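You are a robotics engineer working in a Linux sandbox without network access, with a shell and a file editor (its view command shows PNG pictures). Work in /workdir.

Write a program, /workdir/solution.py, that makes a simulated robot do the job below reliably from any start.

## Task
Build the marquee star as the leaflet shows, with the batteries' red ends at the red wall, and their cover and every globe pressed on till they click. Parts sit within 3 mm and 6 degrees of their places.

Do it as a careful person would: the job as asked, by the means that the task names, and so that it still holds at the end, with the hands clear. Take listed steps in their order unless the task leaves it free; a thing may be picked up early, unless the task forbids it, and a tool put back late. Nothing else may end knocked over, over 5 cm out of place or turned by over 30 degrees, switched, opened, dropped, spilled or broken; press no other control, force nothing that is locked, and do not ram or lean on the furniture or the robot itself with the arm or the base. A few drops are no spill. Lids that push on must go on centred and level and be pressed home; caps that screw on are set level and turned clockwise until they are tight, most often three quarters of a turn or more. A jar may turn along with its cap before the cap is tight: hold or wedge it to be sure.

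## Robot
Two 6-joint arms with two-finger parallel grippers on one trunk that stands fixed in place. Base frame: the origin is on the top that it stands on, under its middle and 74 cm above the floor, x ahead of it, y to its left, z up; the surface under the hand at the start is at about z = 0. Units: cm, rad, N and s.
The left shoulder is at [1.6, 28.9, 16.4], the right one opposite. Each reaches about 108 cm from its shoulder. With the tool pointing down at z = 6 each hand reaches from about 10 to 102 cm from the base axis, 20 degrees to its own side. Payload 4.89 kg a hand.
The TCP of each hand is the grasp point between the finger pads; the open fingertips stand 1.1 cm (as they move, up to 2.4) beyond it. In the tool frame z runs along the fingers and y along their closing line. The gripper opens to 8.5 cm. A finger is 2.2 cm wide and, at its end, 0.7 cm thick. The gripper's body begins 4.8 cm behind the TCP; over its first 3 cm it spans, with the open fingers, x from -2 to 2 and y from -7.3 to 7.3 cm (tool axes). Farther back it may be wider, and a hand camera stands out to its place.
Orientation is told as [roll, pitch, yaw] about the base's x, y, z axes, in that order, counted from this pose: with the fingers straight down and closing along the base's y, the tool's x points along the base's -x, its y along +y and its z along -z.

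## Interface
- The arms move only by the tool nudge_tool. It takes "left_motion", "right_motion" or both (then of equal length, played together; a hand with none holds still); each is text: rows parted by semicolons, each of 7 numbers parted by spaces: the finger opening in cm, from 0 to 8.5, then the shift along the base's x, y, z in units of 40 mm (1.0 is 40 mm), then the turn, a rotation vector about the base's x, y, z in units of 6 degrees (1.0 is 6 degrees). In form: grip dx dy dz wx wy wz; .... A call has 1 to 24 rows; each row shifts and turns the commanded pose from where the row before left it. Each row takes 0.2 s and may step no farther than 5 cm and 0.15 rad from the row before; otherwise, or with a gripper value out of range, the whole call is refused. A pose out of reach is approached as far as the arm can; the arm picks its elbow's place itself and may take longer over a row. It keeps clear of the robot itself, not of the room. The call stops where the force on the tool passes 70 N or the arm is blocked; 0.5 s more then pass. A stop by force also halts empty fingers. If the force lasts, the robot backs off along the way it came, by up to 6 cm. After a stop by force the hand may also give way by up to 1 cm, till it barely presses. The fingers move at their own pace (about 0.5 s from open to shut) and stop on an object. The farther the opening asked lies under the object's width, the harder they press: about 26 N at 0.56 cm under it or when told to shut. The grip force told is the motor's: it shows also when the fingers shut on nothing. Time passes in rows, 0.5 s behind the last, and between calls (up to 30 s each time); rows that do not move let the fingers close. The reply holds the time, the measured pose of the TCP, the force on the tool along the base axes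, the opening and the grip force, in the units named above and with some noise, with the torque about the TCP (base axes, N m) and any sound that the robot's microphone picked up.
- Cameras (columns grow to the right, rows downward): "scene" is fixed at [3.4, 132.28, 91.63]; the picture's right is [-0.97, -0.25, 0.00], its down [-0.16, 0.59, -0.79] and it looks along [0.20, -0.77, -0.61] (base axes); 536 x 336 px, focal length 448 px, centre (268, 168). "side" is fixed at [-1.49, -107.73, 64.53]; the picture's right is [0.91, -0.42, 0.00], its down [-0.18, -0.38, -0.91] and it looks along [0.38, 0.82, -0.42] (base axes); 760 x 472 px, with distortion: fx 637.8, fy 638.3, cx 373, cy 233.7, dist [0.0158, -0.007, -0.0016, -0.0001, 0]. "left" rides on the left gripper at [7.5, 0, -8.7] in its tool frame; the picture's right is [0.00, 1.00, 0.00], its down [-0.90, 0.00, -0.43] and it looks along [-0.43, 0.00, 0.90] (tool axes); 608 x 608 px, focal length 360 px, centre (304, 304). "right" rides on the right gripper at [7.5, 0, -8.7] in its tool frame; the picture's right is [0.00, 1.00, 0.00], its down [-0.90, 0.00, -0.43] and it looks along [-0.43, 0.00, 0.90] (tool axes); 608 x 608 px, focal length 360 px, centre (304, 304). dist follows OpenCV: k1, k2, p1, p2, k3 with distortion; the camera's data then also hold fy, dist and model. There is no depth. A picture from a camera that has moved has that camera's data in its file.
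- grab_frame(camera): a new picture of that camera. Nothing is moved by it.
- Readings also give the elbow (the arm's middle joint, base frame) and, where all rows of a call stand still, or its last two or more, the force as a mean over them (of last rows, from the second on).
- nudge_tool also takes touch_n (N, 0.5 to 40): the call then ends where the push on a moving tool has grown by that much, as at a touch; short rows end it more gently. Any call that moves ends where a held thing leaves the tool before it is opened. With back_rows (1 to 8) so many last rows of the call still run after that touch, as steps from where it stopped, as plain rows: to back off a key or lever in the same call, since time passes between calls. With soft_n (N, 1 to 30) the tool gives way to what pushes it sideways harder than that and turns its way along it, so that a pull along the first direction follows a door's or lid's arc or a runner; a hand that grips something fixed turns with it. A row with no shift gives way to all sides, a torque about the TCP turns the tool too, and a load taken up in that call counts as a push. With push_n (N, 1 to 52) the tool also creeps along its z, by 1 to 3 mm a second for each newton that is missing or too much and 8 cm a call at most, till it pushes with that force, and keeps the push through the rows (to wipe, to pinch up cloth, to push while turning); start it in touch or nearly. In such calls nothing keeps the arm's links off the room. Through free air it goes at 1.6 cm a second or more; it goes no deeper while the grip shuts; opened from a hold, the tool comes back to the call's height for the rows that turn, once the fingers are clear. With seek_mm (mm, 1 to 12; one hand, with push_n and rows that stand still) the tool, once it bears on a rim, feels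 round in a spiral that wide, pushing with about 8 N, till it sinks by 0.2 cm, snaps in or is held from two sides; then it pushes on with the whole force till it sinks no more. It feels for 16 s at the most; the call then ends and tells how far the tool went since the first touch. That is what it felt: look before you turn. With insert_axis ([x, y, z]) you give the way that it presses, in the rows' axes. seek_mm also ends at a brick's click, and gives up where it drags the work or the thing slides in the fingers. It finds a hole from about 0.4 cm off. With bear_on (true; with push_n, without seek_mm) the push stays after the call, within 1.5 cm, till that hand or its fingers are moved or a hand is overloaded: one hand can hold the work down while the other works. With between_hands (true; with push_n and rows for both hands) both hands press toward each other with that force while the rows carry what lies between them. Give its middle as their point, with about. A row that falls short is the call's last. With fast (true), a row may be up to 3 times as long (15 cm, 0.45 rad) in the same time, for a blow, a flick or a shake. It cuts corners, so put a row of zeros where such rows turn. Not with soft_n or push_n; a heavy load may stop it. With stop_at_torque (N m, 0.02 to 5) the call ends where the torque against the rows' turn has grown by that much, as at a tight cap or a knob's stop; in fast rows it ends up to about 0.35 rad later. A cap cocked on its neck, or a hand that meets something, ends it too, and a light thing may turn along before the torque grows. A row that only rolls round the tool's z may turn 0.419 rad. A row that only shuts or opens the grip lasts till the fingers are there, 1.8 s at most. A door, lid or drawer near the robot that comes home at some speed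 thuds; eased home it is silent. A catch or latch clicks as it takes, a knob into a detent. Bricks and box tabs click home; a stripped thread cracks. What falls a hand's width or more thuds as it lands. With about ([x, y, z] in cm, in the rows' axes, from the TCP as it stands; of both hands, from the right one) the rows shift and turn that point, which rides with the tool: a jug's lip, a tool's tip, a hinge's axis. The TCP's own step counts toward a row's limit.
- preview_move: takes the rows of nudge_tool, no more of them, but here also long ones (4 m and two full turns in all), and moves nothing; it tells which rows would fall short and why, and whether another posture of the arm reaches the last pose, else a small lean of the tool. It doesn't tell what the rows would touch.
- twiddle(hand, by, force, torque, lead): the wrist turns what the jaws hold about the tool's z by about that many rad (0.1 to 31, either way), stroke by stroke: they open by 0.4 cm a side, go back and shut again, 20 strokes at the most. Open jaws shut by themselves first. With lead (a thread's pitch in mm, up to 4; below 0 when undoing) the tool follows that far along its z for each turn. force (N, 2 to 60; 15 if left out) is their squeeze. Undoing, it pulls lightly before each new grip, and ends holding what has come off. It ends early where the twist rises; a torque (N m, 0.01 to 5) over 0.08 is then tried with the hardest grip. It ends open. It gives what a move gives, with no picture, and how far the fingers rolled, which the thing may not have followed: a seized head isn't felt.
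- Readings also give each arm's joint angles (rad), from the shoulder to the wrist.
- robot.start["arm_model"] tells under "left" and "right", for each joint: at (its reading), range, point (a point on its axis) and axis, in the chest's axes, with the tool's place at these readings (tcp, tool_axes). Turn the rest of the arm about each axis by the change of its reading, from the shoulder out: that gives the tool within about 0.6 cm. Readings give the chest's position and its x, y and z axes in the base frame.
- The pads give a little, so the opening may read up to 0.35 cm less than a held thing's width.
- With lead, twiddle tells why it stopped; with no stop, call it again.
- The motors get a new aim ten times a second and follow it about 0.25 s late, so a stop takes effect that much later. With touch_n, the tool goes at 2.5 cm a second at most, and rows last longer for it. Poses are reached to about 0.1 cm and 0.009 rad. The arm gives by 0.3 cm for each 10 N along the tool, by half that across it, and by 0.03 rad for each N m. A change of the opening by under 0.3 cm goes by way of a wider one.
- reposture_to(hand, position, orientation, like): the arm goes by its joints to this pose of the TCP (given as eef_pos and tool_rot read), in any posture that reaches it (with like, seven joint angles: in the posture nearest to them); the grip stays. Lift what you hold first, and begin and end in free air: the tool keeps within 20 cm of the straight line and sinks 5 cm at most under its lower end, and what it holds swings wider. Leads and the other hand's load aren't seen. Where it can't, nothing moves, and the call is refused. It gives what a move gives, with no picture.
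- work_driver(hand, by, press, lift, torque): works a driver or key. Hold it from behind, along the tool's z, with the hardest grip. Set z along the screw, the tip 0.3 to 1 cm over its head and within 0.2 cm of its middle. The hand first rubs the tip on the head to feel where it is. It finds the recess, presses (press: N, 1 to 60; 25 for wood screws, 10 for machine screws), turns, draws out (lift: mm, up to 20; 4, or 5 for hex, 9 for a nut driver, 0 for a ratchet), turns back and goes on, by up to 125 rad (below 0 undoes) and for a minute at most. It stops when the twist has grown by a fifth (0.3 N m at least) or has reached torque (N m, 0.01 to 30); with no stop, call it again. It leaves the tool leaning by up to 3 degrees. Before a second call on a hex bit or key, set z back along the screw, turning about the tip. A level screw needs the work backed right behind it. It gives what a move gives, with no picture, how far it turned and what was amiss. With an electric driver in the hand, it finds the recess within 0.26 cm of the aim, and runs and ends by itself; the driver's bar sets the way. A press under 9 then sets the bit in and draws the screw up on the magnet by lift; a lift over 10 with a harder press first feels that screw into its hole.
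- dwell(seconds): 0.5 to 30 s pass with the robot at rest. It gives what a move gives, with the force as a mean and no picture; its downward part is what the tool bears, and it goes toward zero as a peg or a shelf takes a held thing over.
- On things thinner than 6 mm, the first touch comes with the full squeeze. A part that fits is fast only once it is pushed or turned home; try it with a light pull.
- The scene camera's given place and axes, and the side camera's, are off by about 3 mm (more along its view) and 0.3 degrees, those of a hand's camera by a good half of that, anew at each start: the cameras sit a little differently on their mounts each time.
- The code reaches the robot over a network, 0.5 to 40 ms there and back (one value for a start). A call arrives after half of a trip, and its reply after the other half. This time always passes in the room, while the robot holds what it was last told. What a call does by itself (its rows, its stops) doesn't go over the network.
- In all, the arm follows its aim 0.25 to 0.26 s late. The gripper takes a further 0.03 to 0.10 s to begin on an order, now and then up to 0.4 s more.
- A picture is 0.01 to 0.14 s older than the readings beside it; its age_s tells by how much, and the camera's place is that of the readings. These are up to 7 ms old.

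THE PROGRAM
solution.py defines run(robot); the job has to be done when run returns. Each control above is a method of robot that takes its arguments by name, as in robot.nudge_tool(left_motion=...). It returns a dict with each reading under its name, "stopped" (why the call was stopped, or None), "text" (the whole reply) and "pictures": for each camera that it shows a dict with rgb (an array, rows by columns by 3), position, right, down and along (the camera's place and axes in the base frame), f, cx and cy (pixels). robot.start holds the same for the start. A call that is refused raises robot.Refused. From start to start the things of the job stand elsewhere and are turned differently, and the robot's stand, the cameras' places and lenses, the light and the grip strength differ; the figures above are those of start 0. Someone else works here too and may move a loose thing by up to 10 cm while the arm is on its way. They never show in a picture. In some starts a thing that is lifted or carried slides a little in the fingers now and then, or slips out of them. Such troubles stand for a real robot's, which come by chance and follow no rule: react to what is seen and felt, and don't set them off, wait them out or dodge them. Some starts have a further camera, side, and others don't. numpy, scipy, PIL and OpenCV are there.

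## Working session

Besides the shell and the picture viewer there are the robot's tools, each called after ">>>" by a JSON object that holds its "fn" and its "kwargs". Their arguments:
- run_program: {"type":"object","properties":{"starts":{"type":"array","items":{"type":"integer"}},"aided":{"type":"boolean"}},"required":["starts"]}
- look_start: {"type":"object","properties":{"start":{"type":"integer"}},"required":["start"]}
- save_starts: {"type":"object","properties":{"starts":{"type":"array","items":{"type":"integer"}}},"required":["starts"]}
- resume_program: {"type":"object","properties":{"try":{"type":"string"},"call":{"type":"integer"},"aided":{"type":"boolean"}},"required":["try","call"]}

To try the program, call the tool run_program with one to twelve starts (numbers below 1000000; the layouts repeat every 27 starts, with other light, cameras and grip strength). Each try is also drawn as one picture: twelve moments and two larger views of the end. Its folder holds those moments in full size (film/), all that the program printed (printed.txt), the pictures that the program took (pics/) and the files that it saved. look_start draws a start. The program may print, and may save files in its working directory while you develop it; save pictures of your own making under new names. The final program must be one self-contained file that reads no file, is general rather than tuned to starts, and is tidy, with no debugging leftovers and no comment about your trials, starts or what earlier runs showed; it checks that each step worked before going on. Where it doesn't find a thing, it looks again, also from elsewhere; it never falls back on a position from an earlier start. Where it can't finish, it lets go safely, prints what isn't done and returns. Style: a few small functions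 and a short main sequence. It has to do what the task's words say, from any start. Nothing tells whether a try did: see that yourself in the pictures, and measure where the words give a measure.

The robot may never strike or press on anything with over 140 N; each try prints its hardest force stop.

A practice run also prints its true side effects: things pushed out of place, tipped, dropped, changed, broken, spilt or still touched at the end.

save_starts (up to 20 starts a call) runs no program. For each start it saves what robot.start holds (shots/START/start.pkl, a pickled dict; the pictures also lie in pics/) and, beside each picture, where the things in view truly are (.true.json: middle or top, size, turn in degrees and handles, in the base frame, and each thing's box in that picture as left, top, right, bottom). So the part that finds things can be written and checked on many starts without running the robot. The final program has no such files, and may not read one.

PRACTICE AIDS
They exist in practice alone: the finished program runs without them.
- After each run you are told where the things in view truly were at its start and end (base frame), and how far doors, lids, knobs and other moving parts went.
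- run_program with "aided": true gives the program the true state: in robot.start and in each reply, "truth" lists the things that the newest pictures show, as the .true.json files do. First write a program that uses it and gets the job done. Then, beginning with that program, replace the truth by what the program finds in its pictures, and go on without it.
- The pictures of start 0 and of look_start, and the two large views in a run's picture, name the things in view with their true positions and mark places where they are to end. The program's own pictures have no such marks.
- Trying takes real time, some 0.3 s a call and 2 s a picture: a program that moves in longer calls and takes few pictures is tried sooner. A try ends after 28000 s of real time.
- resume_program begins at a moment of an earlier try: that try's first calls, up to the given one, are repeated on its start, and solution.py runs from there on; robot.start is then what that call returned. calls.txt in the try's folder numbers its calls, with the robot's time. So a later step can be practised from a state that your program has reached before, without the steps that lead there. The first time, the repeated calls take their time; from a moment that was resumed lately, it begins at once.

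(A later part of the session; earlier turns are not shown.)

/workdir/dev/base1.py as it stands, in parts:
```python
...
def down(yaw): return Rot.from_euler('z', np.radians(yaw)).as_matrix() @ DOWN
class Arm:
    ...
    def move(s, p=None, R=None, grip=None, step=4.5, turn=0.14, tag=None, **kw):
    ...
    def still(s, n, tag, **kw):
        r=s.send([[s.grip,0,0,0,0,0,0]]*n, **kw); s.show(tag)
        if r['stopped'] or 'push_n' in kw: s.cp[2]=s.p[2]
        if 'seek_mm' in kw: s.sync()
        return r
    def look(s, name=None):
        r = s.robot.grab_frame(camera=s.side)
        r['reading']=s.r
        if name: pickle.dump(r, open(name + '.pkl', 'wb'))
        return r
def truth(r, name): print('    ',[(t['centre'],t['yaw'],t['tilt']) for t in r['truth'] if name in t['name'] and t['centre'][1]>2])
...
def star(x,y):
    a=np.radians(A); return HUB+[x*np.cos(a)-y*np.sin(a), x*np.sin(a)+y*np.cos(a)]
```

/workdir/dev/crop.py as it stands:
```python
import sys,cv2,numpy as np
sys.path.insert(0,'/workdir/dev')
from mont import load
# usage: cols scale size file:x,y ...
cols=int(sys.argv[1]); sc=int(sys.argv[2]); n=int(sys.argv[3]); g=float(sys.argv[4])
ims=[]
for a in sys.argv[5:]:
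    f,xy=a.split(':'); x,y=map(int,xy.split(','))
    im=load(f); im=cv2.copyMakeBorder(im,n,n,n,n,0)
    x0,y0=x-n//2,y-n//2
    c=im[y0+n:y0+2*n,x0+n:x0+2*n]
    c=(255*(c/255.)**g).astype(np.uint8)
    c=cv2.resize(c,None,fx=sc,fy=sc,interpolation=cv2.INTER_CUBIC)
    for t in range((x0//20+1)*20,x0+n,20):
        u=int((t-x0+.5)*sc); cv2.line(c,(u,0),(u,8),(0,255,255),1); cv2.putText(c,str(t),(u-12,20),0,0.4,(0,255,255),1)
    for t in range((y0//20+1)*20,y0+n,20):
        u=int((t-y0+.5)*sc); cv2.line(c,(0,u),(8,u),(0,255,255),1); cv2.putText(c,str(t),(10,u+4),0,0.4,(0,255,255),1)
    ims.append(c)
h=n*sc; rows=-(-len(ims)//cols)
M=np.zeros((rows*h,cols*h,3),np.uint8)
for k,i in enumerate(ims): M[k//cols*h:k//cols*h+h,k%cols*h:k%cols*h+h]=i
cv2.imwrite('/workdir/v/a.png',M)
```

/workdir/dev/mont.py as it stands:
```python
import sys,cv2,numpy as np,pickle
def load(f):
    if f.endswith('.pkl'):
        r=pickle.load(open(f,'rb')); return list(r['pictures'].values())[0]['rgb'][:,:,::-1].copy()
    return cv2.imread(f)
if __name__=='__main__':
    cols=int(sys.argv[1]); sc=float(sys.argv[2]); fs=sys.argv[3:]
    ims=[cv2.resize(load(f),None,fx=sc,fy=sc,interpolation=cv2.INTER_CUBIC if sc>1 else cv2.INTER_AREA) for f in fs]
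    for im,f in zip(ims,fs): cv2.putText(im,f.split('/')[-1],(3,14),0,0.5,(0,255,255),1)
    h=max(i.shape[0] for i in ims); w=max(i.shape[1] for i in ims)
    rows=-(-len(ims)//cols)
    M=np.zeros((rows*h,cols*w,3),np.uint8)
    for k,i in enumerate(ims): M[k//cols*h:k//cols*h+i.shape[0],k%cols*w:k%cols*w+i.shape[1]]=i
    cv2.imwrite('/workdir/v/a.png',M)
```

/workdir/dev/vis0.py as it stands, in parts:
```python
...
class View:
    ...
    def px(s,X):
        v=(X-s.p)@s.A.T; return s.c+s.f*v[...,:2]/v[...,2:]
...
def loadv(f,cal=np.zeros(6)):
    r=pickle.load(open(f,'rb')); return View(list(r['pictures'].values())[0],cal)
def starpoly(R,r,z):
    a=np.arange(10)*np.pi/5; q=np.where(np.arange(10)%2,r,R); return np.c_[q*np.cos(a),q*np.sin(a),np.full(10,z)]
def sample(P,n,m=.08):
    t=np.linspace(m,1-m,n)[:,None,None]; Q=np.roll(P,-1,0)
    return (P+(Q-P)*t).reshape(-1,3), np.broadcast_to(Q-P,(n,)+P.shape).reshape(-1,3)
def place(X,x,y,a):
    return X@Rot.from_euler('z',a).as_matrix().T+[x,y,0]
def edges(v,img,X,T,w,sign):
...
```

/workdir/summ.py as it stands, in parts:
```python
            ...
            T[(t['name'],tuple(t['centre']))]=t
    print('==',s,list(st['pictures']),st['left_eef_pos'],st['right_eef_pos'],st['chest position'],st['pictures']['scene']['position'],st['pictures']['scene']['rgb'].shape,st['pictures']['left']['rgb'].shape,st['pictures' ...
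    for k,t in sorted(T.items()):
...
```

View /workdir/v/a.png

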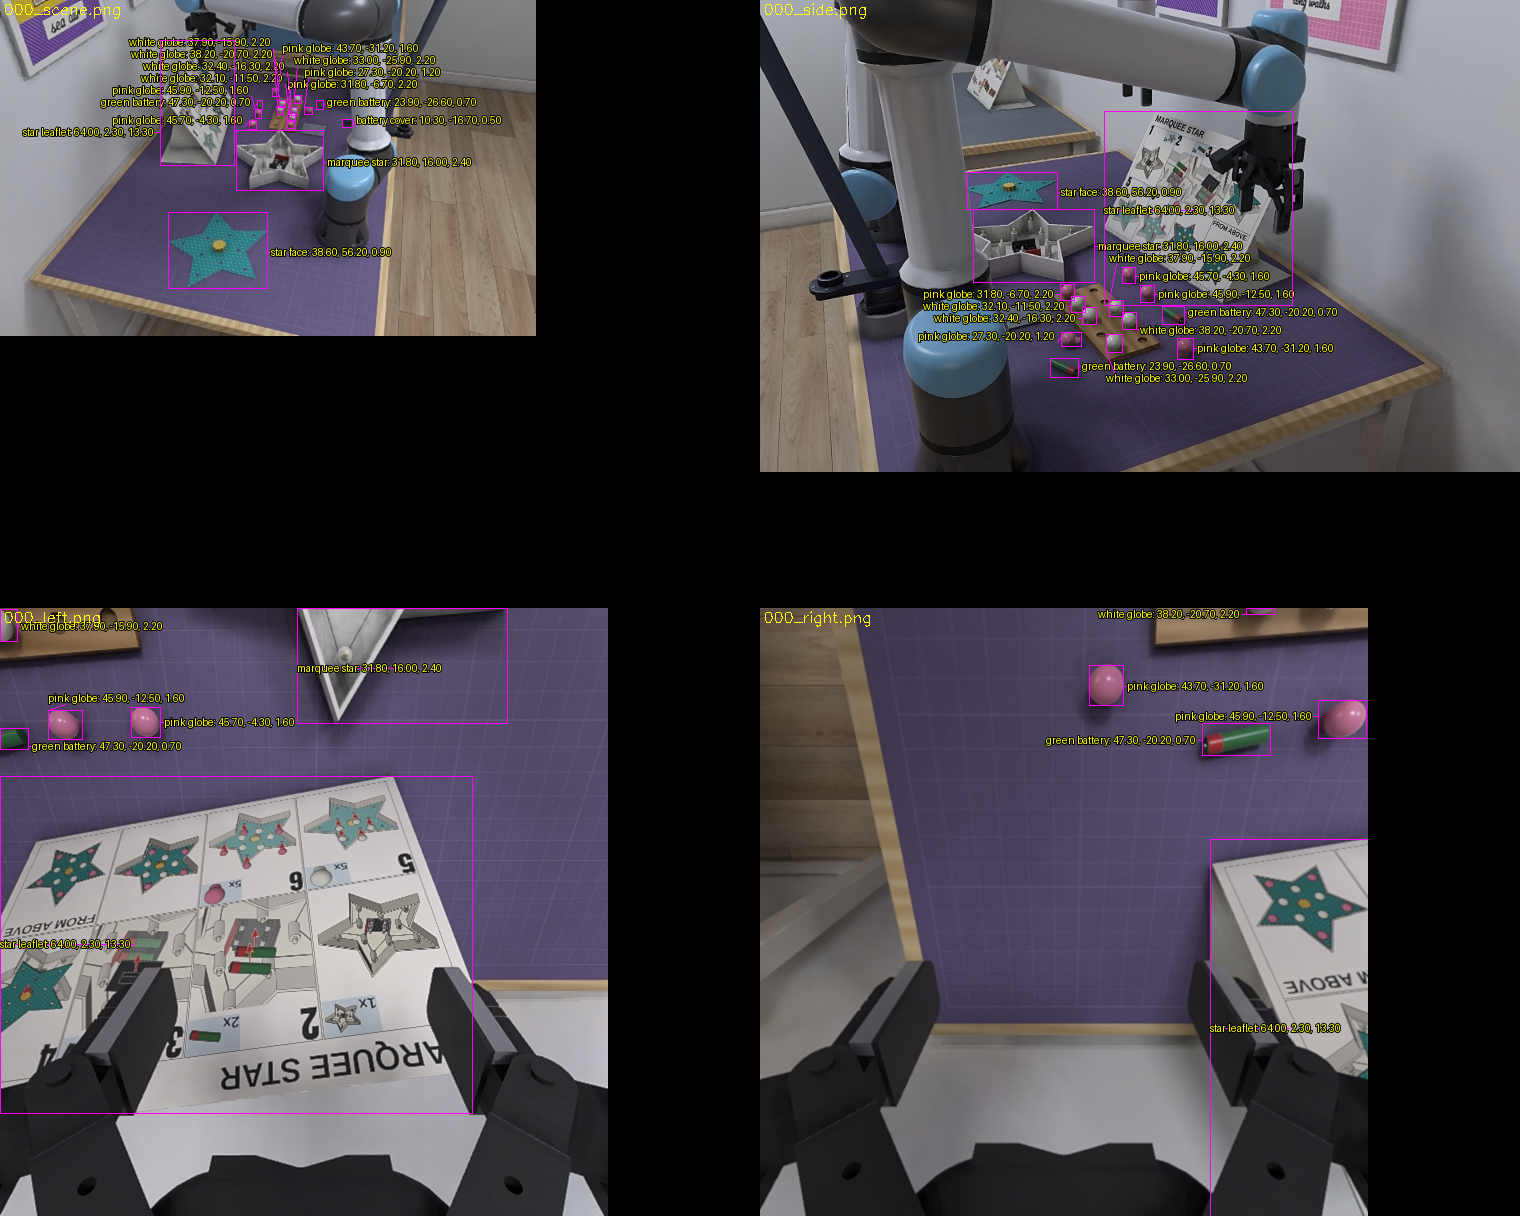

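View /workdir/v/lay.png

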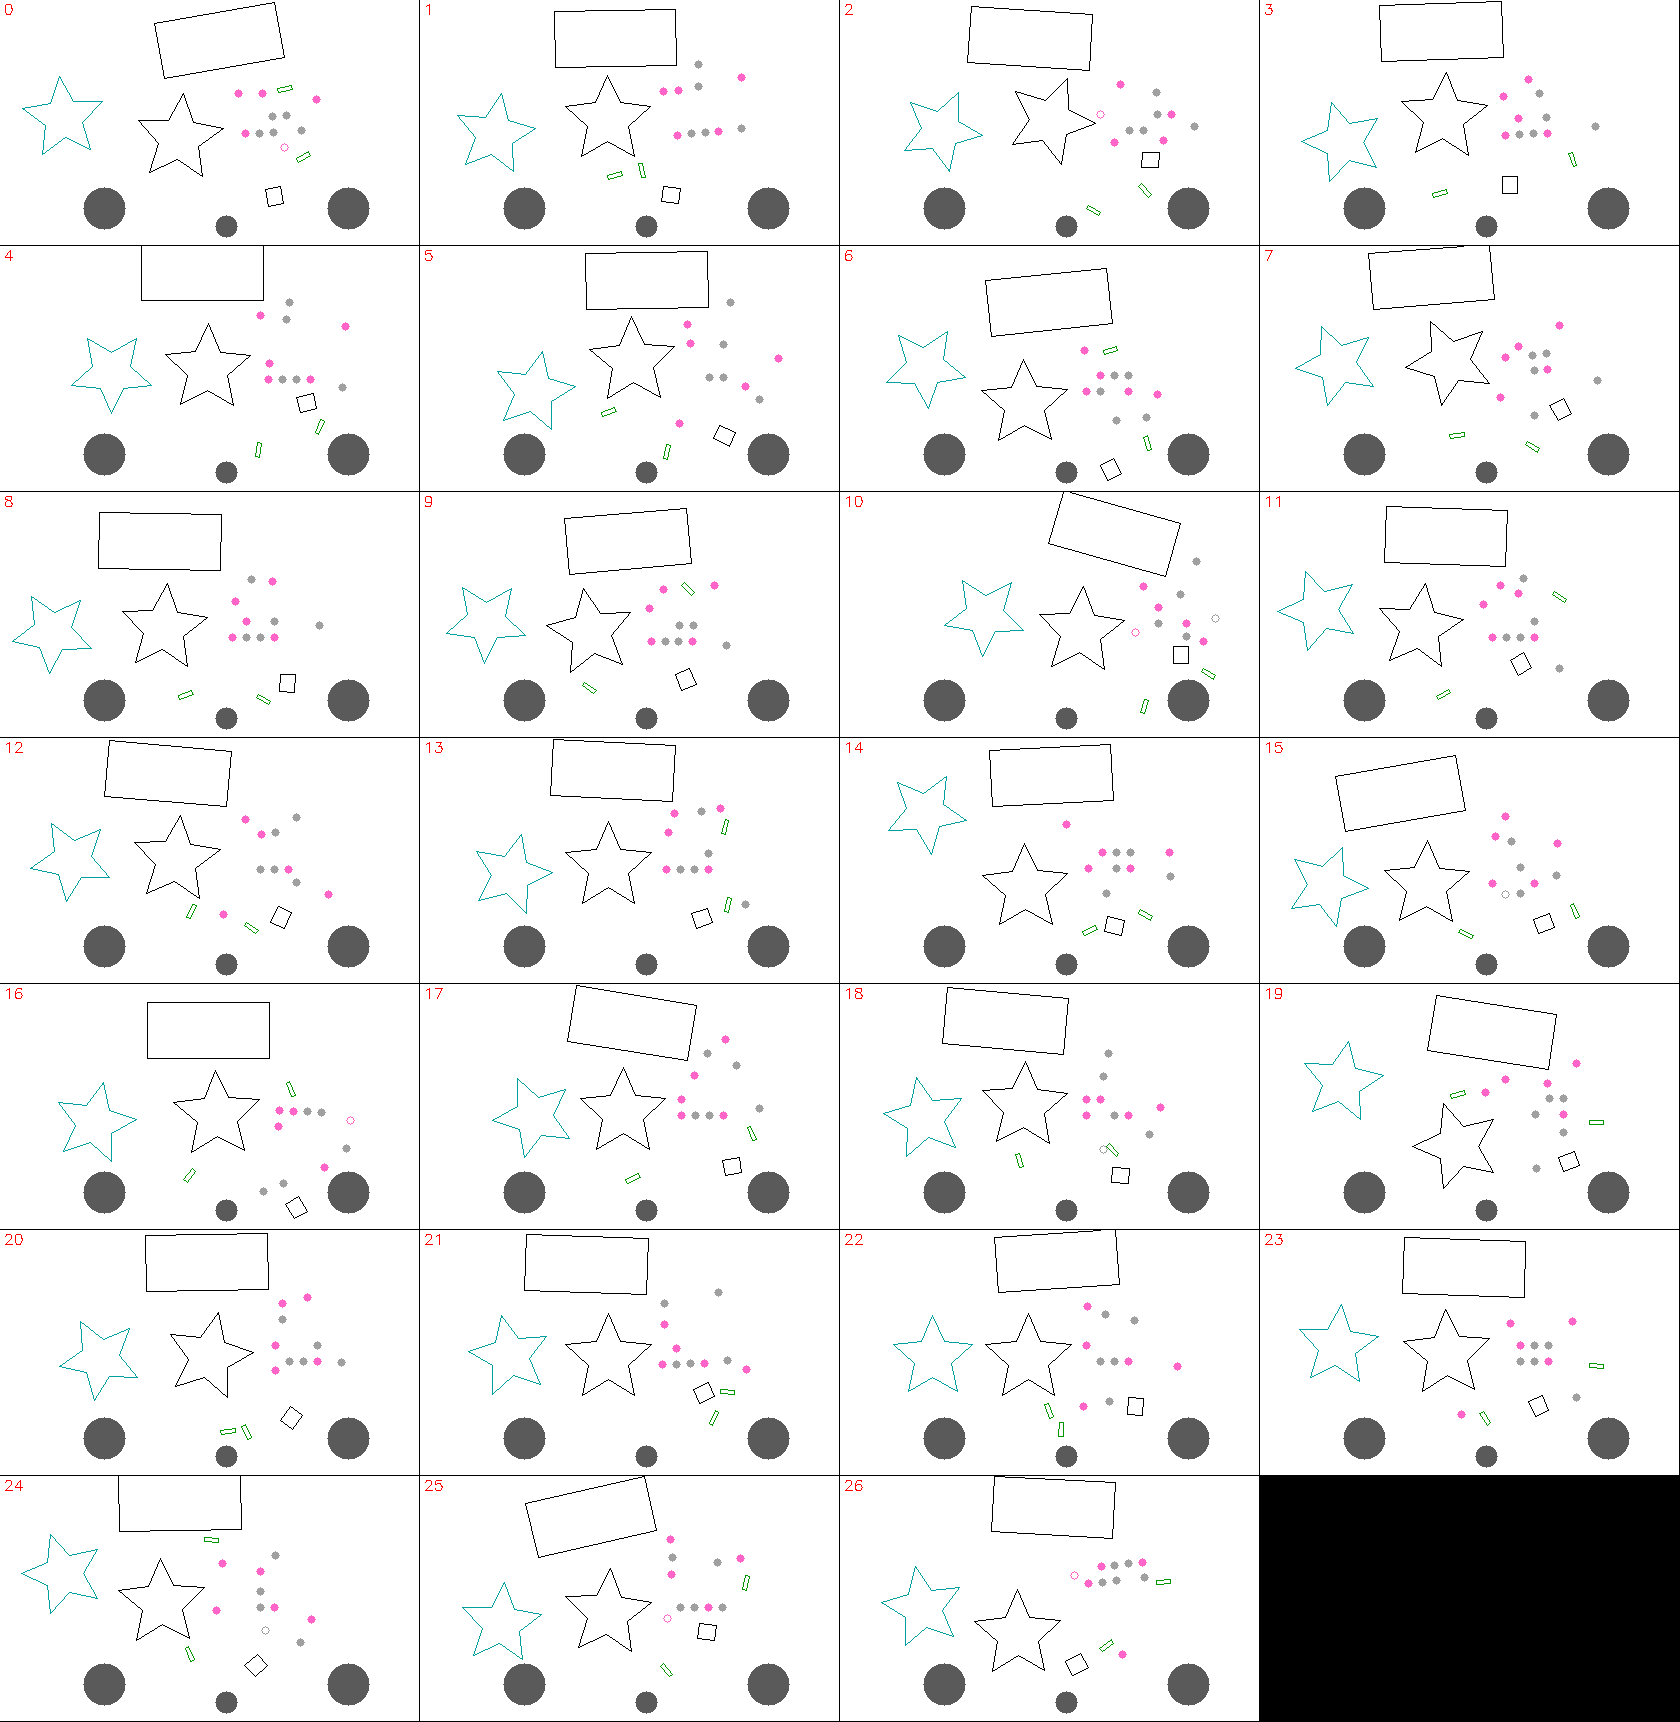

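```bash
cd /workdir; ls runs/007_start0 runs/006_start0; grep -n -E "at face|lift|over|face" runs/007_start0/printed.txt | cut -c1-200 | head -20; python3 dev/mont.py 3 1 runs/007_start0/f0.pkl runs/007_start0/f1.pkl runs/007_start0/f2.pkl runs/007_start0/f4.pkl runs/006_start0/g0_0.pkl runs/006_start0/g0_1.pkl
```

```text
runs/006_start0:
b0_0.pkl
b0_1.pkl
b0_2.pkl
b0_3.pkl
b0_4.pkl
b1_0.pkl
b1_1.pkl
b1_2.pkl
b1_3.pkl
b1_4.pkl
c0.pkl
c1.pkl
c2.pkl
c3.pkl
calls.txt
f0.pkl
f1.pkl
f2.pkl
f3.pkl
f4.pkl
film
film.png
g0_0.pkl
g0_1.pkl
g0_2.pkl
g0_3.pkl
g0_4.pkl
g1_0.pkl
g1_1.pkl
g1_2.pkl
g1_3.pkl
g1_4.pkl
pics
printed.txt
solution.py

runs/007_start0:
b0_0.pkl
b0_1.pkl
b0_2.pkl
b0_3.pkl
b0_4.pkl
b1_0.pkl
b1_1.pkl
b1_2.pkl
b1_3.pkl
b1_4.pkl
c0.pkl
c1.pkl
c2.pkl
c3.pkl
calls.txt
f0.pkl
f1.pkl
f2.pkl
f4.pkl
film
film.png
pics
printed.txt
solution.py
3:lift         12.6 [ 47.37 -20.2   10.02] err [ 0.05 -0.04  0.02] [0.002, 0.0, -1.363] F [-0.5, 0.2, 0.3] o 1.45 25.5 []
4:over         18.3 [31.73 15.97  5.99] err [ 0.03 -0.07 -0.01] [0.0, 0.002, -1.655] F [-0.2, -1.2, -0.3] o 1.45 25.8 []
16:lift         39.0 [ 23.8  -26.54  11.1 ] err [-0.07  0.02  1.1 ] [0.0, -0.002, 2.093] F [-0.3, -0.1, -0.9] o 0.0 20.1 []
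17:over         43.3 [29.   16.27  6.06] err [-0.02 -0.01  0.06] [0.0, 0.003, 1.48] F [0.0, 0.6, 0.3] o 0.0 20.3 []
27:at cover     59.2 [ 10.28 -16.73   2.86] err [-0.02 -0.03  0.06] [-0.003, -0.003, 0.19] F [-0.5, 0.8, -0.2] o 3.0 0.0 []
29:lift         61.5 [ 10.28 -16.68  10.05] err [-0.01  0.03  0.05] [0.0, 0.002, 0.19] F [-0.3, -0.1, -0.4] o 1.17 25.8 []
31:over         65.6 [30.33 16.11  6.54] err [-0.03 -0.05  0.04] [0.0, -0.003, 1.478] F [0.8, -0.4, -0.5] o 1.17 25.8 []
39:at face      79.3 [37.25 55.98  2.86] err [ 0.02 -0.1  -0.04] [0.002, 0.0, 0.084] F [1.0, -0.1, -0.4] o 5.01 0.1 []
41:lift         82.1 [37.15 56.1  10.09] err [-0.09  0.05  0.09] [0.002, -0.002, 0.084] F [0.4, 0.2, -1.2] o 3.41 25.5 []
43:over         86.0 [30.41 16.26  8.23] err [0.05 0.1  0.03] [-0.003, 0.002, -0.091] F [-0.9, 0.2, -1.3] o 3.41 26.0 []
```

View /workdir/v/a.png

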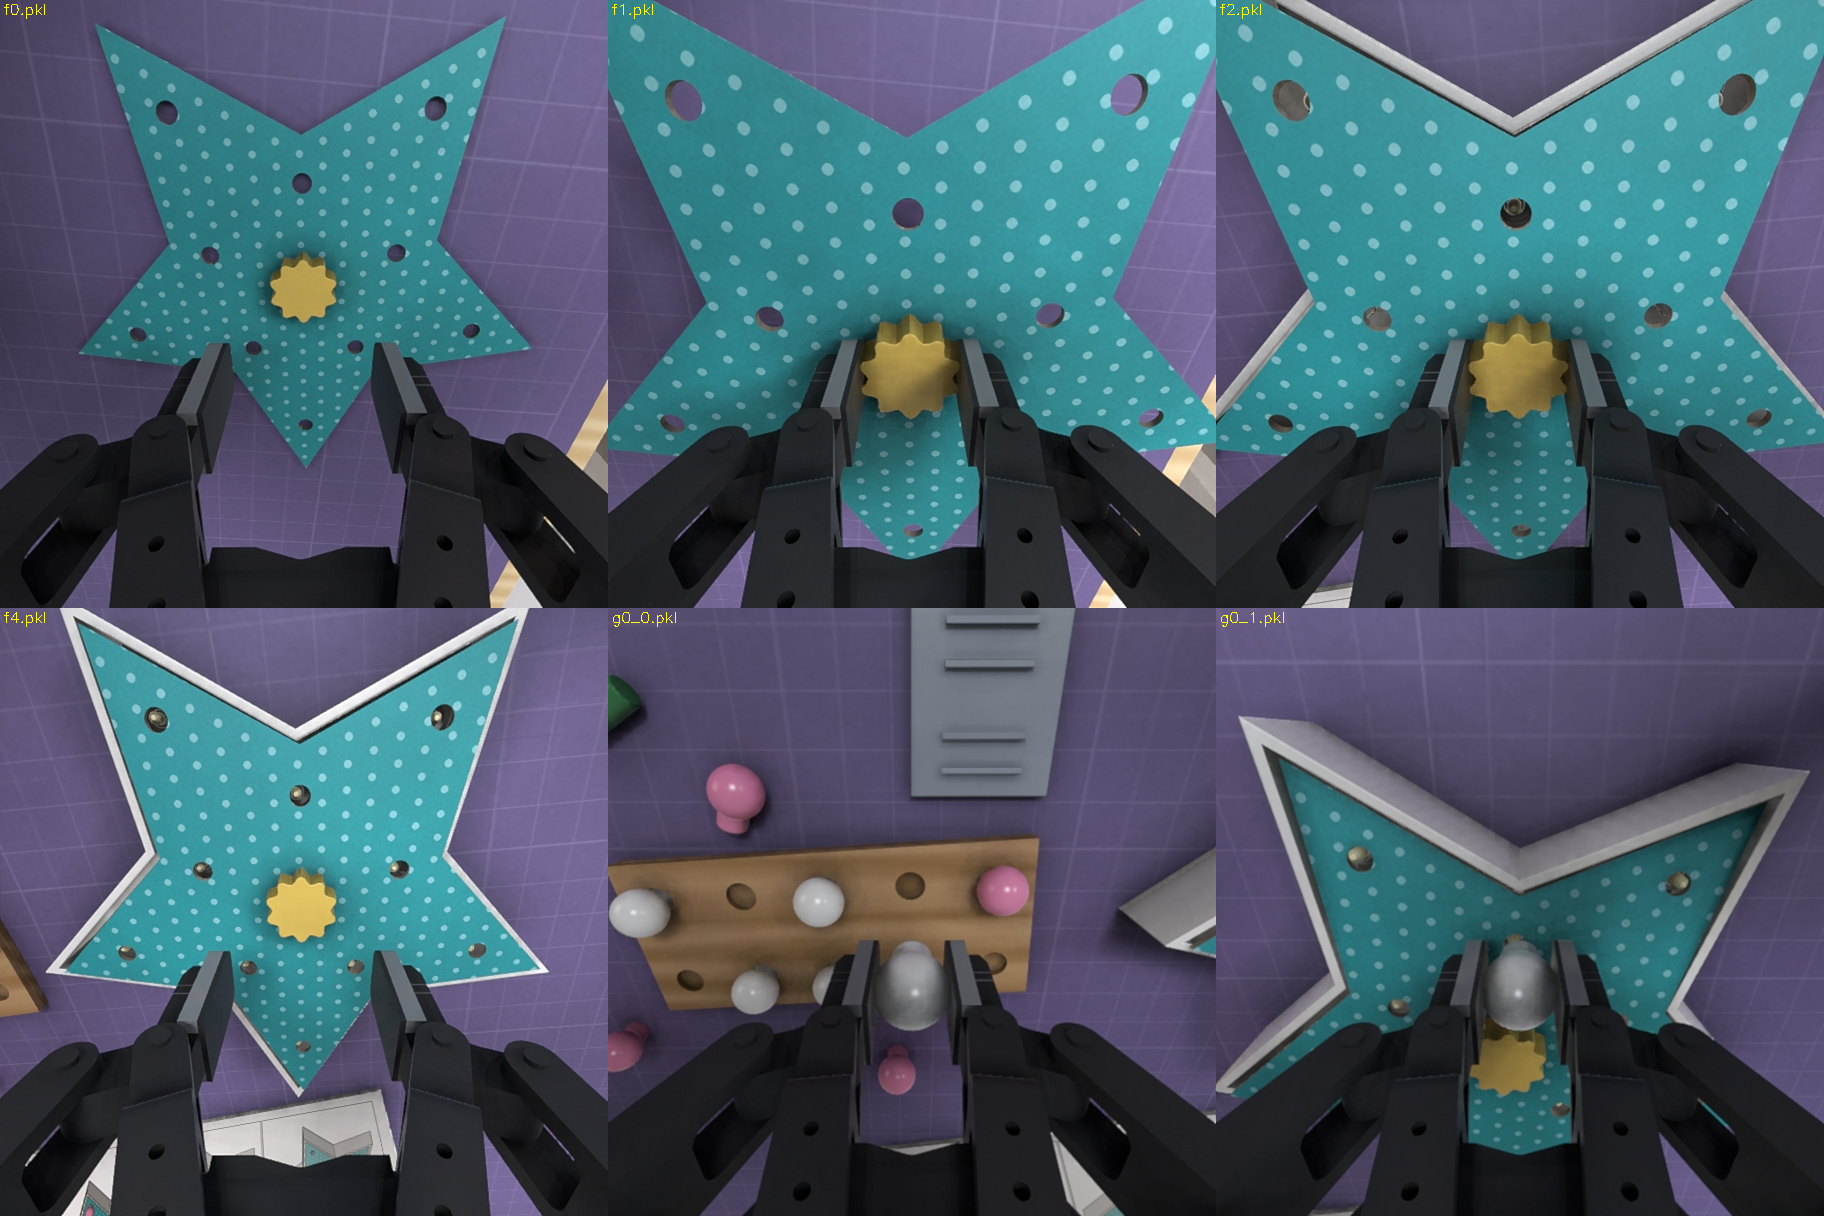

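```bash
cd /workdir; python3 dev/m2.py | grep -v '^   '; cat > dev/m3.py <<'E'
import sys; sys.path.insert(0,'dev')
from vis0 import *
np.set_printoptions(suppress=True,precision=3,linewidth=150)
cal=np.load('v/calL.npy')
def pose(X,x): return X@Rot.from_euler('zxy',[x[3],x[4],x[5]]).as_matrix().T+x[:3]
for name in ('f0','f1','f2','f4'):
    f='runs/007_start0/%s.pkl'%name
    v=loadv(f,cal[:6]); r=pickle.load(open(f,'rb'))['reading']
    p=np.array(r['left_eef_pos']); yaw=r['left_tool_rot'][2]
    x=np.r_[p[:2],{'f0':.35,'f4':5}.get(name,p[2]-2.55),yaw,0,0]
    X0,T0=sample(starpoly(14.42,7.35,0),30,.03)
    F=v.rgb.astype(np.float32); g=F[...,1]-F[...,0]
    for w in (12,6,3,2):
        X=pose(X0,x); u,n,q=edges(v,g,X,pose(X0+T0,x)-X,w,-1)
        ok=(q>8)
        s=least_squares(lambda x:((v.px(pose(X0[ok],x))-u[ok])*n[ok]).sum(1),x,loss='cauchy',f_scale=.5); x=s.x
    print(name,p,np.degrees(yaw).round(2),ok.sum(),np.median(abs(s.fun)).round(2),x[:3],x[:3]-p,np.degrees(x[3:]))
    if name in('f2','f4'):
        y=cal[6:9].copy(); g=F.mean(2)
        X0,T0=sample(starpoly(15.48,7.9,4.72),30,.03)
        for w in (4,2,2):
            X=place(X0,*y); T=place(T0,0,0,y[2]); u,n,q=edges(v,g,X,T,w,-1)
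            out=np.c_[T[:,1],-T[:,0]]; facing=((v.p-X)[:,:2]*out).sum(1)>0
            ok=(q>10)&(u[:,1]<420)
            s=least_squares(lambda y:((v.px(place(X0[ok],*y))-u[ok])*n[ok]).sum(1)+cal[14],y,loss='cauchy',f_scale=.5); y=s.x
        print('  rim',ok.sum(),facing[ok].sum(),np.median(abs(s.fun)).round(2),y[:2],np.degrees(y[2]))
E
python3 dev/m3.py
```

```text
R 1440 0.199 [ 0.0061  0.2067  0.0198 -0.0009 -0.0012  0.0029] [30.354 16.183] -5.016 [15.43   7.879 14.611  7.464  4.536  0.407]
L 1422 0.136 [ 0.0869 -0.0181  0.0413 -0.0011  0.0005 -0.001 ] [30.305 16.161] -5.074 [ 15.485   7.9    14.619   7.463 -37.321   0.206]
0.121 [37.255 56.112] 5.412 [14.432  7.36   0.406  0.   ]
f0 [37.29 56.11 10.01] 4.81 282 0.04 [37.24 56.13  0.4 ] [-0.05  0.02 -9.61] [ 5.424  0.046 -0.025]
f1 [37.15 56.1  10.09] 4.81 180 0.05 [37.149 56.084  7.59 ] [-0.001 -0.016 -2.5  ] [ 5.362 -0.016  0.042]
f2 [30.41 16.26  8.23] -5.21 180 0.13 [30.44  16.216  5.769] [ 0.03  -0.044 -2.461] [-4.633 -0.256  0.192]
  rim 82 0 0.04 [30.428 16.082] -5.172368702389733
f4 [30.51 16.37 13.44] -4.98 280 0.16 [30.475 16.325  4.995] [-0.035 -0.045 -8.445] [-4.698  0.012  0.022]
  rim 227 0 0.11 [30.398 16.1  ] -5.186073045156115
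```

```bash
cd /workdir; cat > dev/e7.py <<'E'
CAL=np.array([0.0869,-0.0181,0.0413,-0.0011,0.0005,-0.001])
def pose(X,x): return X@Rot.from_euler('zxy',[x[3],x[4],x[5]]).as_matrix().T+x[:3]
def both(L,y):
    v=View(L.look()['pictures']['left'],CAL); p=L.p
    x=np.r_[p[:2],p[2]-2.5,L.r['left_tool_rot'][2],0,0]
    X0,T0=sample(starpoly(14.43,7.36,0),30,.03)
    F=v.rgb.astype(np.float32); g=F[...,1]-F[...,0]
    for w in (12,6,3,2):
        X=pose(X0,x); u,n,q=edges(v,g,X,pose(X0+T0,x)-X,w,-1); ok=(q>8)
        x=least_squares(lambda x:((v.px(pose(X0[ok],x))-u[ok])*n[ok]).sum(1),x,loss='cauchy',f_scale=.5).x
    g=F.mean(2); X0,T0=sample(starpoly(15.48,7.9,4.72),30,.03)
    for w in (5,2,2):
        X=place(X0,*y); T=place(T0,0,0,y[2]); u,n,q=edges(v,g,X,T,w,-1); ok=(q>10)&(u[:,1]<420)
        y=least_squares(lambda y:((v.px(place(X0[ok],*y))-u[ok])*n[ok]).sum(1)+.2,y,loss='cauchy',f_scale=.5).x
    d=np.r_[y[:2]-x[:2],y[2]-x[3]]
    print('   rim',y[:2].round(3),np.degrees(y[2]).round(2),'face z',x[2].round(2),np.degrees(x[4:]).round(2),'d',d[:2].round(3),np.degrees(d[2]).round(2))
    return y,d
def run(robot):
    global HUB,A
    L, R = Arm(robot, 'left'), Arm(robot, 'right')
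    L.grip=0
    y=np.r_[30.4,16.1,np.radians(-5.1)]
    for z in (8.0,7.8,7.7):
        y,d=both(L,y)
        L.move([*(L.cp[:2]+d[:2]),z],Rot.from_euler('z',d[2]).as_matrix()@L.cR,step=.1,tag='fix')
    y,d=both(L,y)
    L.z(6,step=.2,touch_n=3,tag='touch'); y,d=both(L,y)
    if L.p[2]>7:
        L.still(5,'seek',push_n=8,seek_mm=3); y,d=both(L,y)
    L.still(5,'push8',push_n=8); y,d=both(L,y)
    L.move(grip=5.0,tag='open'); L.z(14,step=1,tag='up'); truth(L.look('f4'),'face')
    L.move([40,45,34])
    HUB=y[:2]+[.05,.02]; A=np.degrees(y[2])
    for k,(p,off) in enumerate((([32.1,-11.5],0),([32.4,-16.3],.15),([37.9,-15.9],.3))):
        R.move([*p,12],down(0),grip=3.6); R.z(4.1,step=.7,tag='at'); R.move(grip=0,tag='shut'); R.z(11,step=2); R.look('g%d_0'%k)
        a=np.radians(180+72*k); q=star(5.18*np.cos(a),5.18*np.sin(a))+[0,off]
        R.move([*q,11]); R.z(8.8,step=.4,tag='over'); print(q); truth(R.look('g%d_1'%k),'white')
        R.z(6,step=.15,touch_n=3,tag='touch'); truth(R.look('g%d_2'%k),'white')
        for f in (6,10,15,20):
            r=R.still(4,'push%d'%f,push_n=f)
            if 'heard' in r['text']: break
        truth(R.look('g%d_3'%k),'white')
        R.move(grip=3.4,tag='open'); R.z(12,step=1); truth(R.look('g%d_4'%k),'white')
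E
cat dev/base1.py dev/vis0.py dev/e7.py > solution.py; sed -n 56,60p runs/007_start0/calls.txt
```

```text
56 82.1 s grab_frame
57 84.5 s nudge_tool
58 86.0 s nudge_tool
59 86.0 s grab_frame
60 86.8 s nudge_tool
```

>>> {"fn": "resume_program", "kwargs": {"try": "007_start0", "call": 58, "aided": true}}

```text
start 0: the program ran to its end; ended at 167 s after 69 calls; force stops 0; side effects: none; picture: runs/009_start0/film.png
truly, at the start (base frame, cm): marquee star middle [31.8, 16.0, 2.4], turned -95.0 degrees; star face middle [38.6, 56.2, 0.9], turned -85.0 degrees; green battery middle [23.9, -26.6, 0.7], turned -60.0 degrees; green battery middle [47.3, -20.2, 0.7], turned -78.0 degrees; battery cover middle [10.3, -16.7, 0.5], turned 11.0 degrees; pink globe middle [31.8, -6.7, 2.2], turned -86.0 degrees; white globe middle [32.1, -11.5, 2.2], turned -86.0 degrees; pink globe middle [27.3, -20.2, 1.2], turned -164.0 degrees; white globe middle [32.4, -16.3, 2.2], turned -86.0 degrees; pink globe middle [45.7, -4.3, 1.6], turned -50.0 degrees; white globe middle [33.0, -25.9, 2.2], turned -86.0 degrees; pink globe middle [45.9, -12.5, 1.6], turned -93.0 degrees; white globe middle [38.2, -20.7, 2.2], turned -86.0 degrees; pink globe middle [43.7, -31.2, 1.6], turned 151.0 degrees; white globe middle [37.9, -15.9, 2.2], turned -86.0 degrees; star leaflet middle [64.0, 2.3, 13.3], turned -80.0 degrees
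truly, at the end (base frame, cm): marquee star middle [31.8, 15.9, 2.4], turned -95.0 degrees; star face middle [31.8, 16.0, 4.5], turned -95.0 degrees; green battery middle [23.9, -26.6, 0.7], turned -60.0 degrees; green battery middle [31.7, 16.0, 1.7], turned -95.0 degrees; pink globe middle [31.7, -6.7, 2.2], turned -86.0 degrees; white globe middle [25.2, 16.5, 5.6], turned -86.0 degrees; pink globe middle [27.3, -20.2, 1.2], turned -164.0 degrees; white globe middle [29.9, 12.1, 5.1], turned -62.0 degrees; pink globe middle [45.7, -4.3, 1.6], turned -50.0 degrees; white globe middle [33.0, -25.9, 2.2], turned -86.0 degrees; pink globe middle [45.9, -12.5, 1.6], turned -93.0 degrees; white globe middle [38.2, -20.7, 2.2], turned -86.0 degrees; pink globe middle [43.7, -31.2, 1.6], turned 151.0 degrees; white globe middle [37.5, 13.1, 5.3], turned -116.0 degrees; battery rest middle [23.1, -8.0, 0.5], turned -90.0 degrees; star leaflet middle [64.0, 2.3, 13.3], turned -80.0 degrees
e force on the tool changed by as much as was asked; the commanded pose now l']
     [([25.2, 16.5, 5.6], -86.0, 0), ([28.4, 11.5, 6.4], -86.0, 1)]
push6        138.7 [28.52 11.58  8.11] err [ 0.09  0.08 -0.03] [-0.002, 0.0, 0.002] F [-0.7, -0.2, 5.4] o 2.49 25.9 []
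push10       140.0 [28.54 11.57  8.1 ] err [ 0.11  0.07 -0.01] [0.0, 0.002, 0.002] F [-1.5, 0.1, 9.7] o 2.49 26.1 []
push15       141.4 [28.57 11.59  8.07] err [ 0.14  0.09 -0.03] [0.002, 0.0, 0.002] F [-1.0, 0.8, 17.1] o 2.49 26.0 []
push20       142.7 [28.59 11.64  8.03] err [ 0.16  0.14 -0.04] [0.002, -0.002, 0.002] F [-0.8, 0.6, 19.8] o 2.49 25.5 []
     [([25.2, 16.5, 5.6], -86.0, 0), ([28.5, 11.6, 6.3], -86.0, 2)]
open         144.6 [28.58 11.64  8.07] err [0.15 0.14 0.04] [0.002, -0.002, 0.002] F [0.4, -0.3, -0.3] o 3.46 0.1 []
     [([25.2, 16.5, 5.6], -86.0, 0), ([29.9, 12.1, 5.1], -62.0, 72)]
at           150.9 [ 37.85 -15.85   4.05] err [-0.05  0.05 -0.05] [0.002, -0.002, 0.002] F [0.7, 0.4, 0.4] o 3.64 0.0 []
shut         152.0 [ 37.85 -15.85   4.05] err [-0.03  0.04 -0.04] [0.002, -0.002, 0.002] F [-0.2, -0.2, -0.9] o 2.48 25.8 []
over         157.2 [34.35 13.04  8.74] err [-0.    0.03 -0.06] [0.002, -0.002, 0.002] F [-0.2, -0.8, 0.5] o 2.48 25.9 []
[34.35094704 13.00774291]
     [([25.2, 16.5, 5.6], -86.0, 0), ([29.9, 12.1, 5.1], -62.0, 72), ([34.4, 13.0, 6.9], -86.0, 0)]
touch        159.1 [34.41 13.09  8.18] err [0.06 0.07 2.18] [0.002, -0.002, 0.002] F [-0.6, 0.1, 1.8] o 2.48 25.9 ['stopped in row 6 (right hand): the force on the tool changed by as much as was asked; the commanded pose now l']
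     [([25.2, 16.5, 5.6], -86.0, 0), ([29.9, 12.1, 5.1], -62.0, 72), ([34.4, 13.1, 6.3], -86.0, 0)]
push6        160.5 [34.46 13.07  8.15] err [ 0.11  0.05 -0.03] [0.003, -0.002, 0.002] F [-0.4, 0.4, 4.4] o 2.48 25.4 []
push10       161.8 [34.52 13.13  8.13] err [ 0.17  0.11 -0.02] [0.002, -0.002, 0.002] F [-0.6, -1.0, 11.6] o 2.48 25.9 []
push15       163.2 [34.52 13.13  8.13] err [0.17 0.11 0.  ] [0.005, -0.004, 0.002] F [-0.4, 0.0, 15.6] o 2.48 26.0 []
push20       164.5 [34.58 13.17  8.05] err [ 0.23  0.15 -0.08] [0.005, -0.005, 0.002] F [-0.7, 0.7, 18.8] o 2.48 26.0 []
     [([25.2, 16.5, 5.6], -86.0, 0), ([29.9, 12.1, 5.1], -62.0, 72), ([34.6, 13.2, 6.3], -85.0, 2)]
open         165.9 [34.57 13.16  8.05] err [0.22 0.14 0.  ] [0.005, -0.005, 0.002] F [-0.6, 0.7, -0.7] o 3.47 0.1 []
     [([25.2, 16.5, 5.6], -86.0, 0), ([29.9, 12.1, 5.1], -62.0, 72), ([37.5, 13.1, 5.3], -116.0, 125)]
```

```bash
cd /workdir; cut -c1-170 runs/009_start0/printed.txt | head -42; python3 dev/crop.py 4 3 150 0.8 runs/009_start0/g{0,1}_{1,2,3,4}.pkl:304,350
```

```text
   rim [30.382 16.069] -5.2 face z 5.79 [-0.1   0.22] d [-0.019 -0.156] -0.31
fix          89.1 [30.47 16.15  8.04] err [0.06 0.08 0.04] [0.0, 0.002, -0.09] F [0.2, -0.6, 0.2] o 3.39 25.4 []
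   rim [30.388 16.106] -5.22 face z 5.64 [-0.11  0.19] d [-0.049 -0.056] -0.3
fix          90.5 [30.49 16.1   7.86] err [0.13 0.08 0.06] [-0.002, 0.002, -0.1] F [-0.5, -0.1, -0.9] o 3.39 25.2 []
   rim [30.378 16.094] -5.2 face z 5.48 [-0.12  0.19] d [-0.073  0.006] 0.19
fix          91.6 [30.38 16.09  7.84] err [0.09 0.07 0.14] [-0.002, 0.002, -0.1] F [-0.4, -0.2, -0.2] o 3.39 25.8 []
   rim [30.37  16.106] -5.2 face z 5.42 [-0.15  0.19] d [0.032 0.032] 0.18
touch        93.3 [30.31 16.02  7.39] err [ 0.02 -0.    1.39] [-0.002, 0.004, -0.1] F [-1.3, 1.2, 2.6] o 3.39 25.2 ['stopped in row 4 (left hand): the force on the tool c
   rim [30.375 16.089] -5.21 face z 4.92 [-0.22  0.46] d [0.106 0.06 ] 0.17
seek         97.8 [30.4  16.15  6.4 ] err [ 0.11  0.13 -0.99] [0.005, -0.002, -0.098] F [-0.6, -0.5, 1.4] o 3.39 25.5 ['the left tool went since the first touch: [0.09, 0
   rim [30.394 16.103] -5.17 face z 3.99 [0.14 0.07] d [-0.025 -0.047] 0.12
push8        99.6 [30.44 16.12  6.39] err [ 0.04 -0.03 -0.01] [0.005, -0.004, -0.098] F [-4.0, 1.7, 12.2] o 3.39 25.7 []
   rim [30.404 16.1  ] -5.21 face z 3.99 [0.14 0.07] d [-0.065 -0.02 ] 0.14
open         101.1 [30.43 16.12  6.38] err [ 0.03 -0.03 -0.01] [0.005, -0.004, -0.098] F [-0.4, 0.0, -0.5] o 4.98 0.1 []
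up           103.3 [30.38 16.13 13.67] err [-0.02 -0.02 -0.33] [0.005, -0.004, -0.098] F [0.1, 0.9, -0.5] o 4.98 0.0 []
     [([31.7, 16.0, 4.5], -95.0, 0)]
at           109.9 [ 32.14 -11.45   4.08] err [ 0.04  0.05 -0.02] [-0.002, 0.0, 0.002] F [-0.3, -0.4, -0.3] o 3.59 0.0 []
shut         110.9 [ 32.13 -11.45   4.07] err [ 0.02  0.04 -0.02] [-0.002, 0.0, 0.002] F [-0.3, 0.6, 0.3] o 2.48 25.8 []
over         115.9 [25.31 16.55  8.74] err [ 0.01 -0.04 -0.06] [-0.002, 0.0, 0.002] F [-0.9, 1.0, -0.9] o 2.48 25.8 []
[25.29538321 16.59069268]
     [([25.3, 16.6, 6.9], -86.0, 0)]
touch        118.6 [25.26 16.51  7.49] err [-0.04 -0.07  1.49] [-0.002, 0.0, 0.002] F [-0.1, 0.6, 0.0] o 2.48 25.6 ['stopped in row 10 (right hand): the force on the tool
     [([25.2, 16.5, 5.7], -86.0, 0)]
push6        120.0 [25.29 16.56  7.47] err [-0.01 -0.02 -0.02] [-0.002, 0.003, 0.002] F [-3.2, -1.6, 6.7] o 2.48 26.2 []
push10       121.3 [25.25 16.55  7.39] err [-0.05 -0.03 -0.08] [0.0, 0.002, 0.002] F [-4.1, 0.1, 9.4] o 2.48 25.8 ['heard: snap']
     [([25.2, 16.5, 5.6], -86.0, 0)]
open         122.7 [25.25 16.55  7.39] err [-0.05 -0.03  0.  ] [-0.002, 0.0, 0.002] F [0.4, 0.2, -0.5] o 3.44 0.0 []
     [([25.2, 16.5, 5.6], -86.0, 0)]
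at           129.4 [ 32.47 -16.47   4.04] err [ 0.07 -0.17 -0.06] [-0.002, 0.0, 0.002] F [0.8, -1.2, 0.4] o 3.66 0.0 []
shut         130.3 [ 32.47 -16.47   4.05] err [ 0.05 -0.12 -0.03] [-0.002, 0.0, 0.002] F [0.3, -0.3, -0.2] o 2.49 26.1 []
over         135.5 [28.46 11.49  8.74] err [ 0.05 -0.02 -0.06] [-0.002, 0.0, 0.002] F [-0.1, 0.2, 0.2] o 2.49 25.7 []
[28.41260105 11.50959168]
     [([25.2, 16.5, 5.6], -86.0, 0), ([28.4, 11.5, 6.9], -86.0, 1)]
touch        137.3 [28.5  11.54  8.14] err [0.07 0.04 2.14] [-0.002, 0.0, 0.002] F [-0.3, -0.1, 0.4] o 2.49 25.8 ['stopped in row 6 (right hand): the force on the tool ch
     [([25.2, 16.5, 5.6], -86.0, 0), ([28.4, 11.5, 6.4], -86.0, 1)]
push6        138.7 [28.52 11.58  8.11] err [ 0.09  0.08 -0.03] [-0.002, 0.0, 0.002] F [-0.7, -0.2, 5.4] o 2.49 25.9 []
push10       140.0 [28.54 11.57  8.1 ] err [ 0.11  0.07 -0.01] [0.0, 0.002, 0.002] F [-1.5, 0.1, 9.7] o 2.49 26.1 []
push15       141.4 [28.57 11.59  8.07] err [ 0.14  0.09 -0.03] [0.002, 0.0, 0.002] F [-1.0, 0.8, 17.1] o 2.49 26.0 []
push20       142.7 [28.59 11.64  8.03] err [ 0.16  0.14 -0.04] [0.002, -0.002, 0.002] F [-0.8, 0.6, 19.8] o 2.49 25.5 []
     [([25.2, 16.5, 5.6], -86.0, 0), ([28.5, 11.6, 6.3], -86.0, 2)]
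open         144.6 [28.58 11.64  8.07] err [0.15 0.14 0.04] [0.002, -0.002, 0.002] F [0.4, -0.3, -0.3] o 3.46 0.1 []
     [([25.2, 16.5, 5.6], -86.0, 0), ([29.9, 12.1, 5.1], -62.0, 72)]
```

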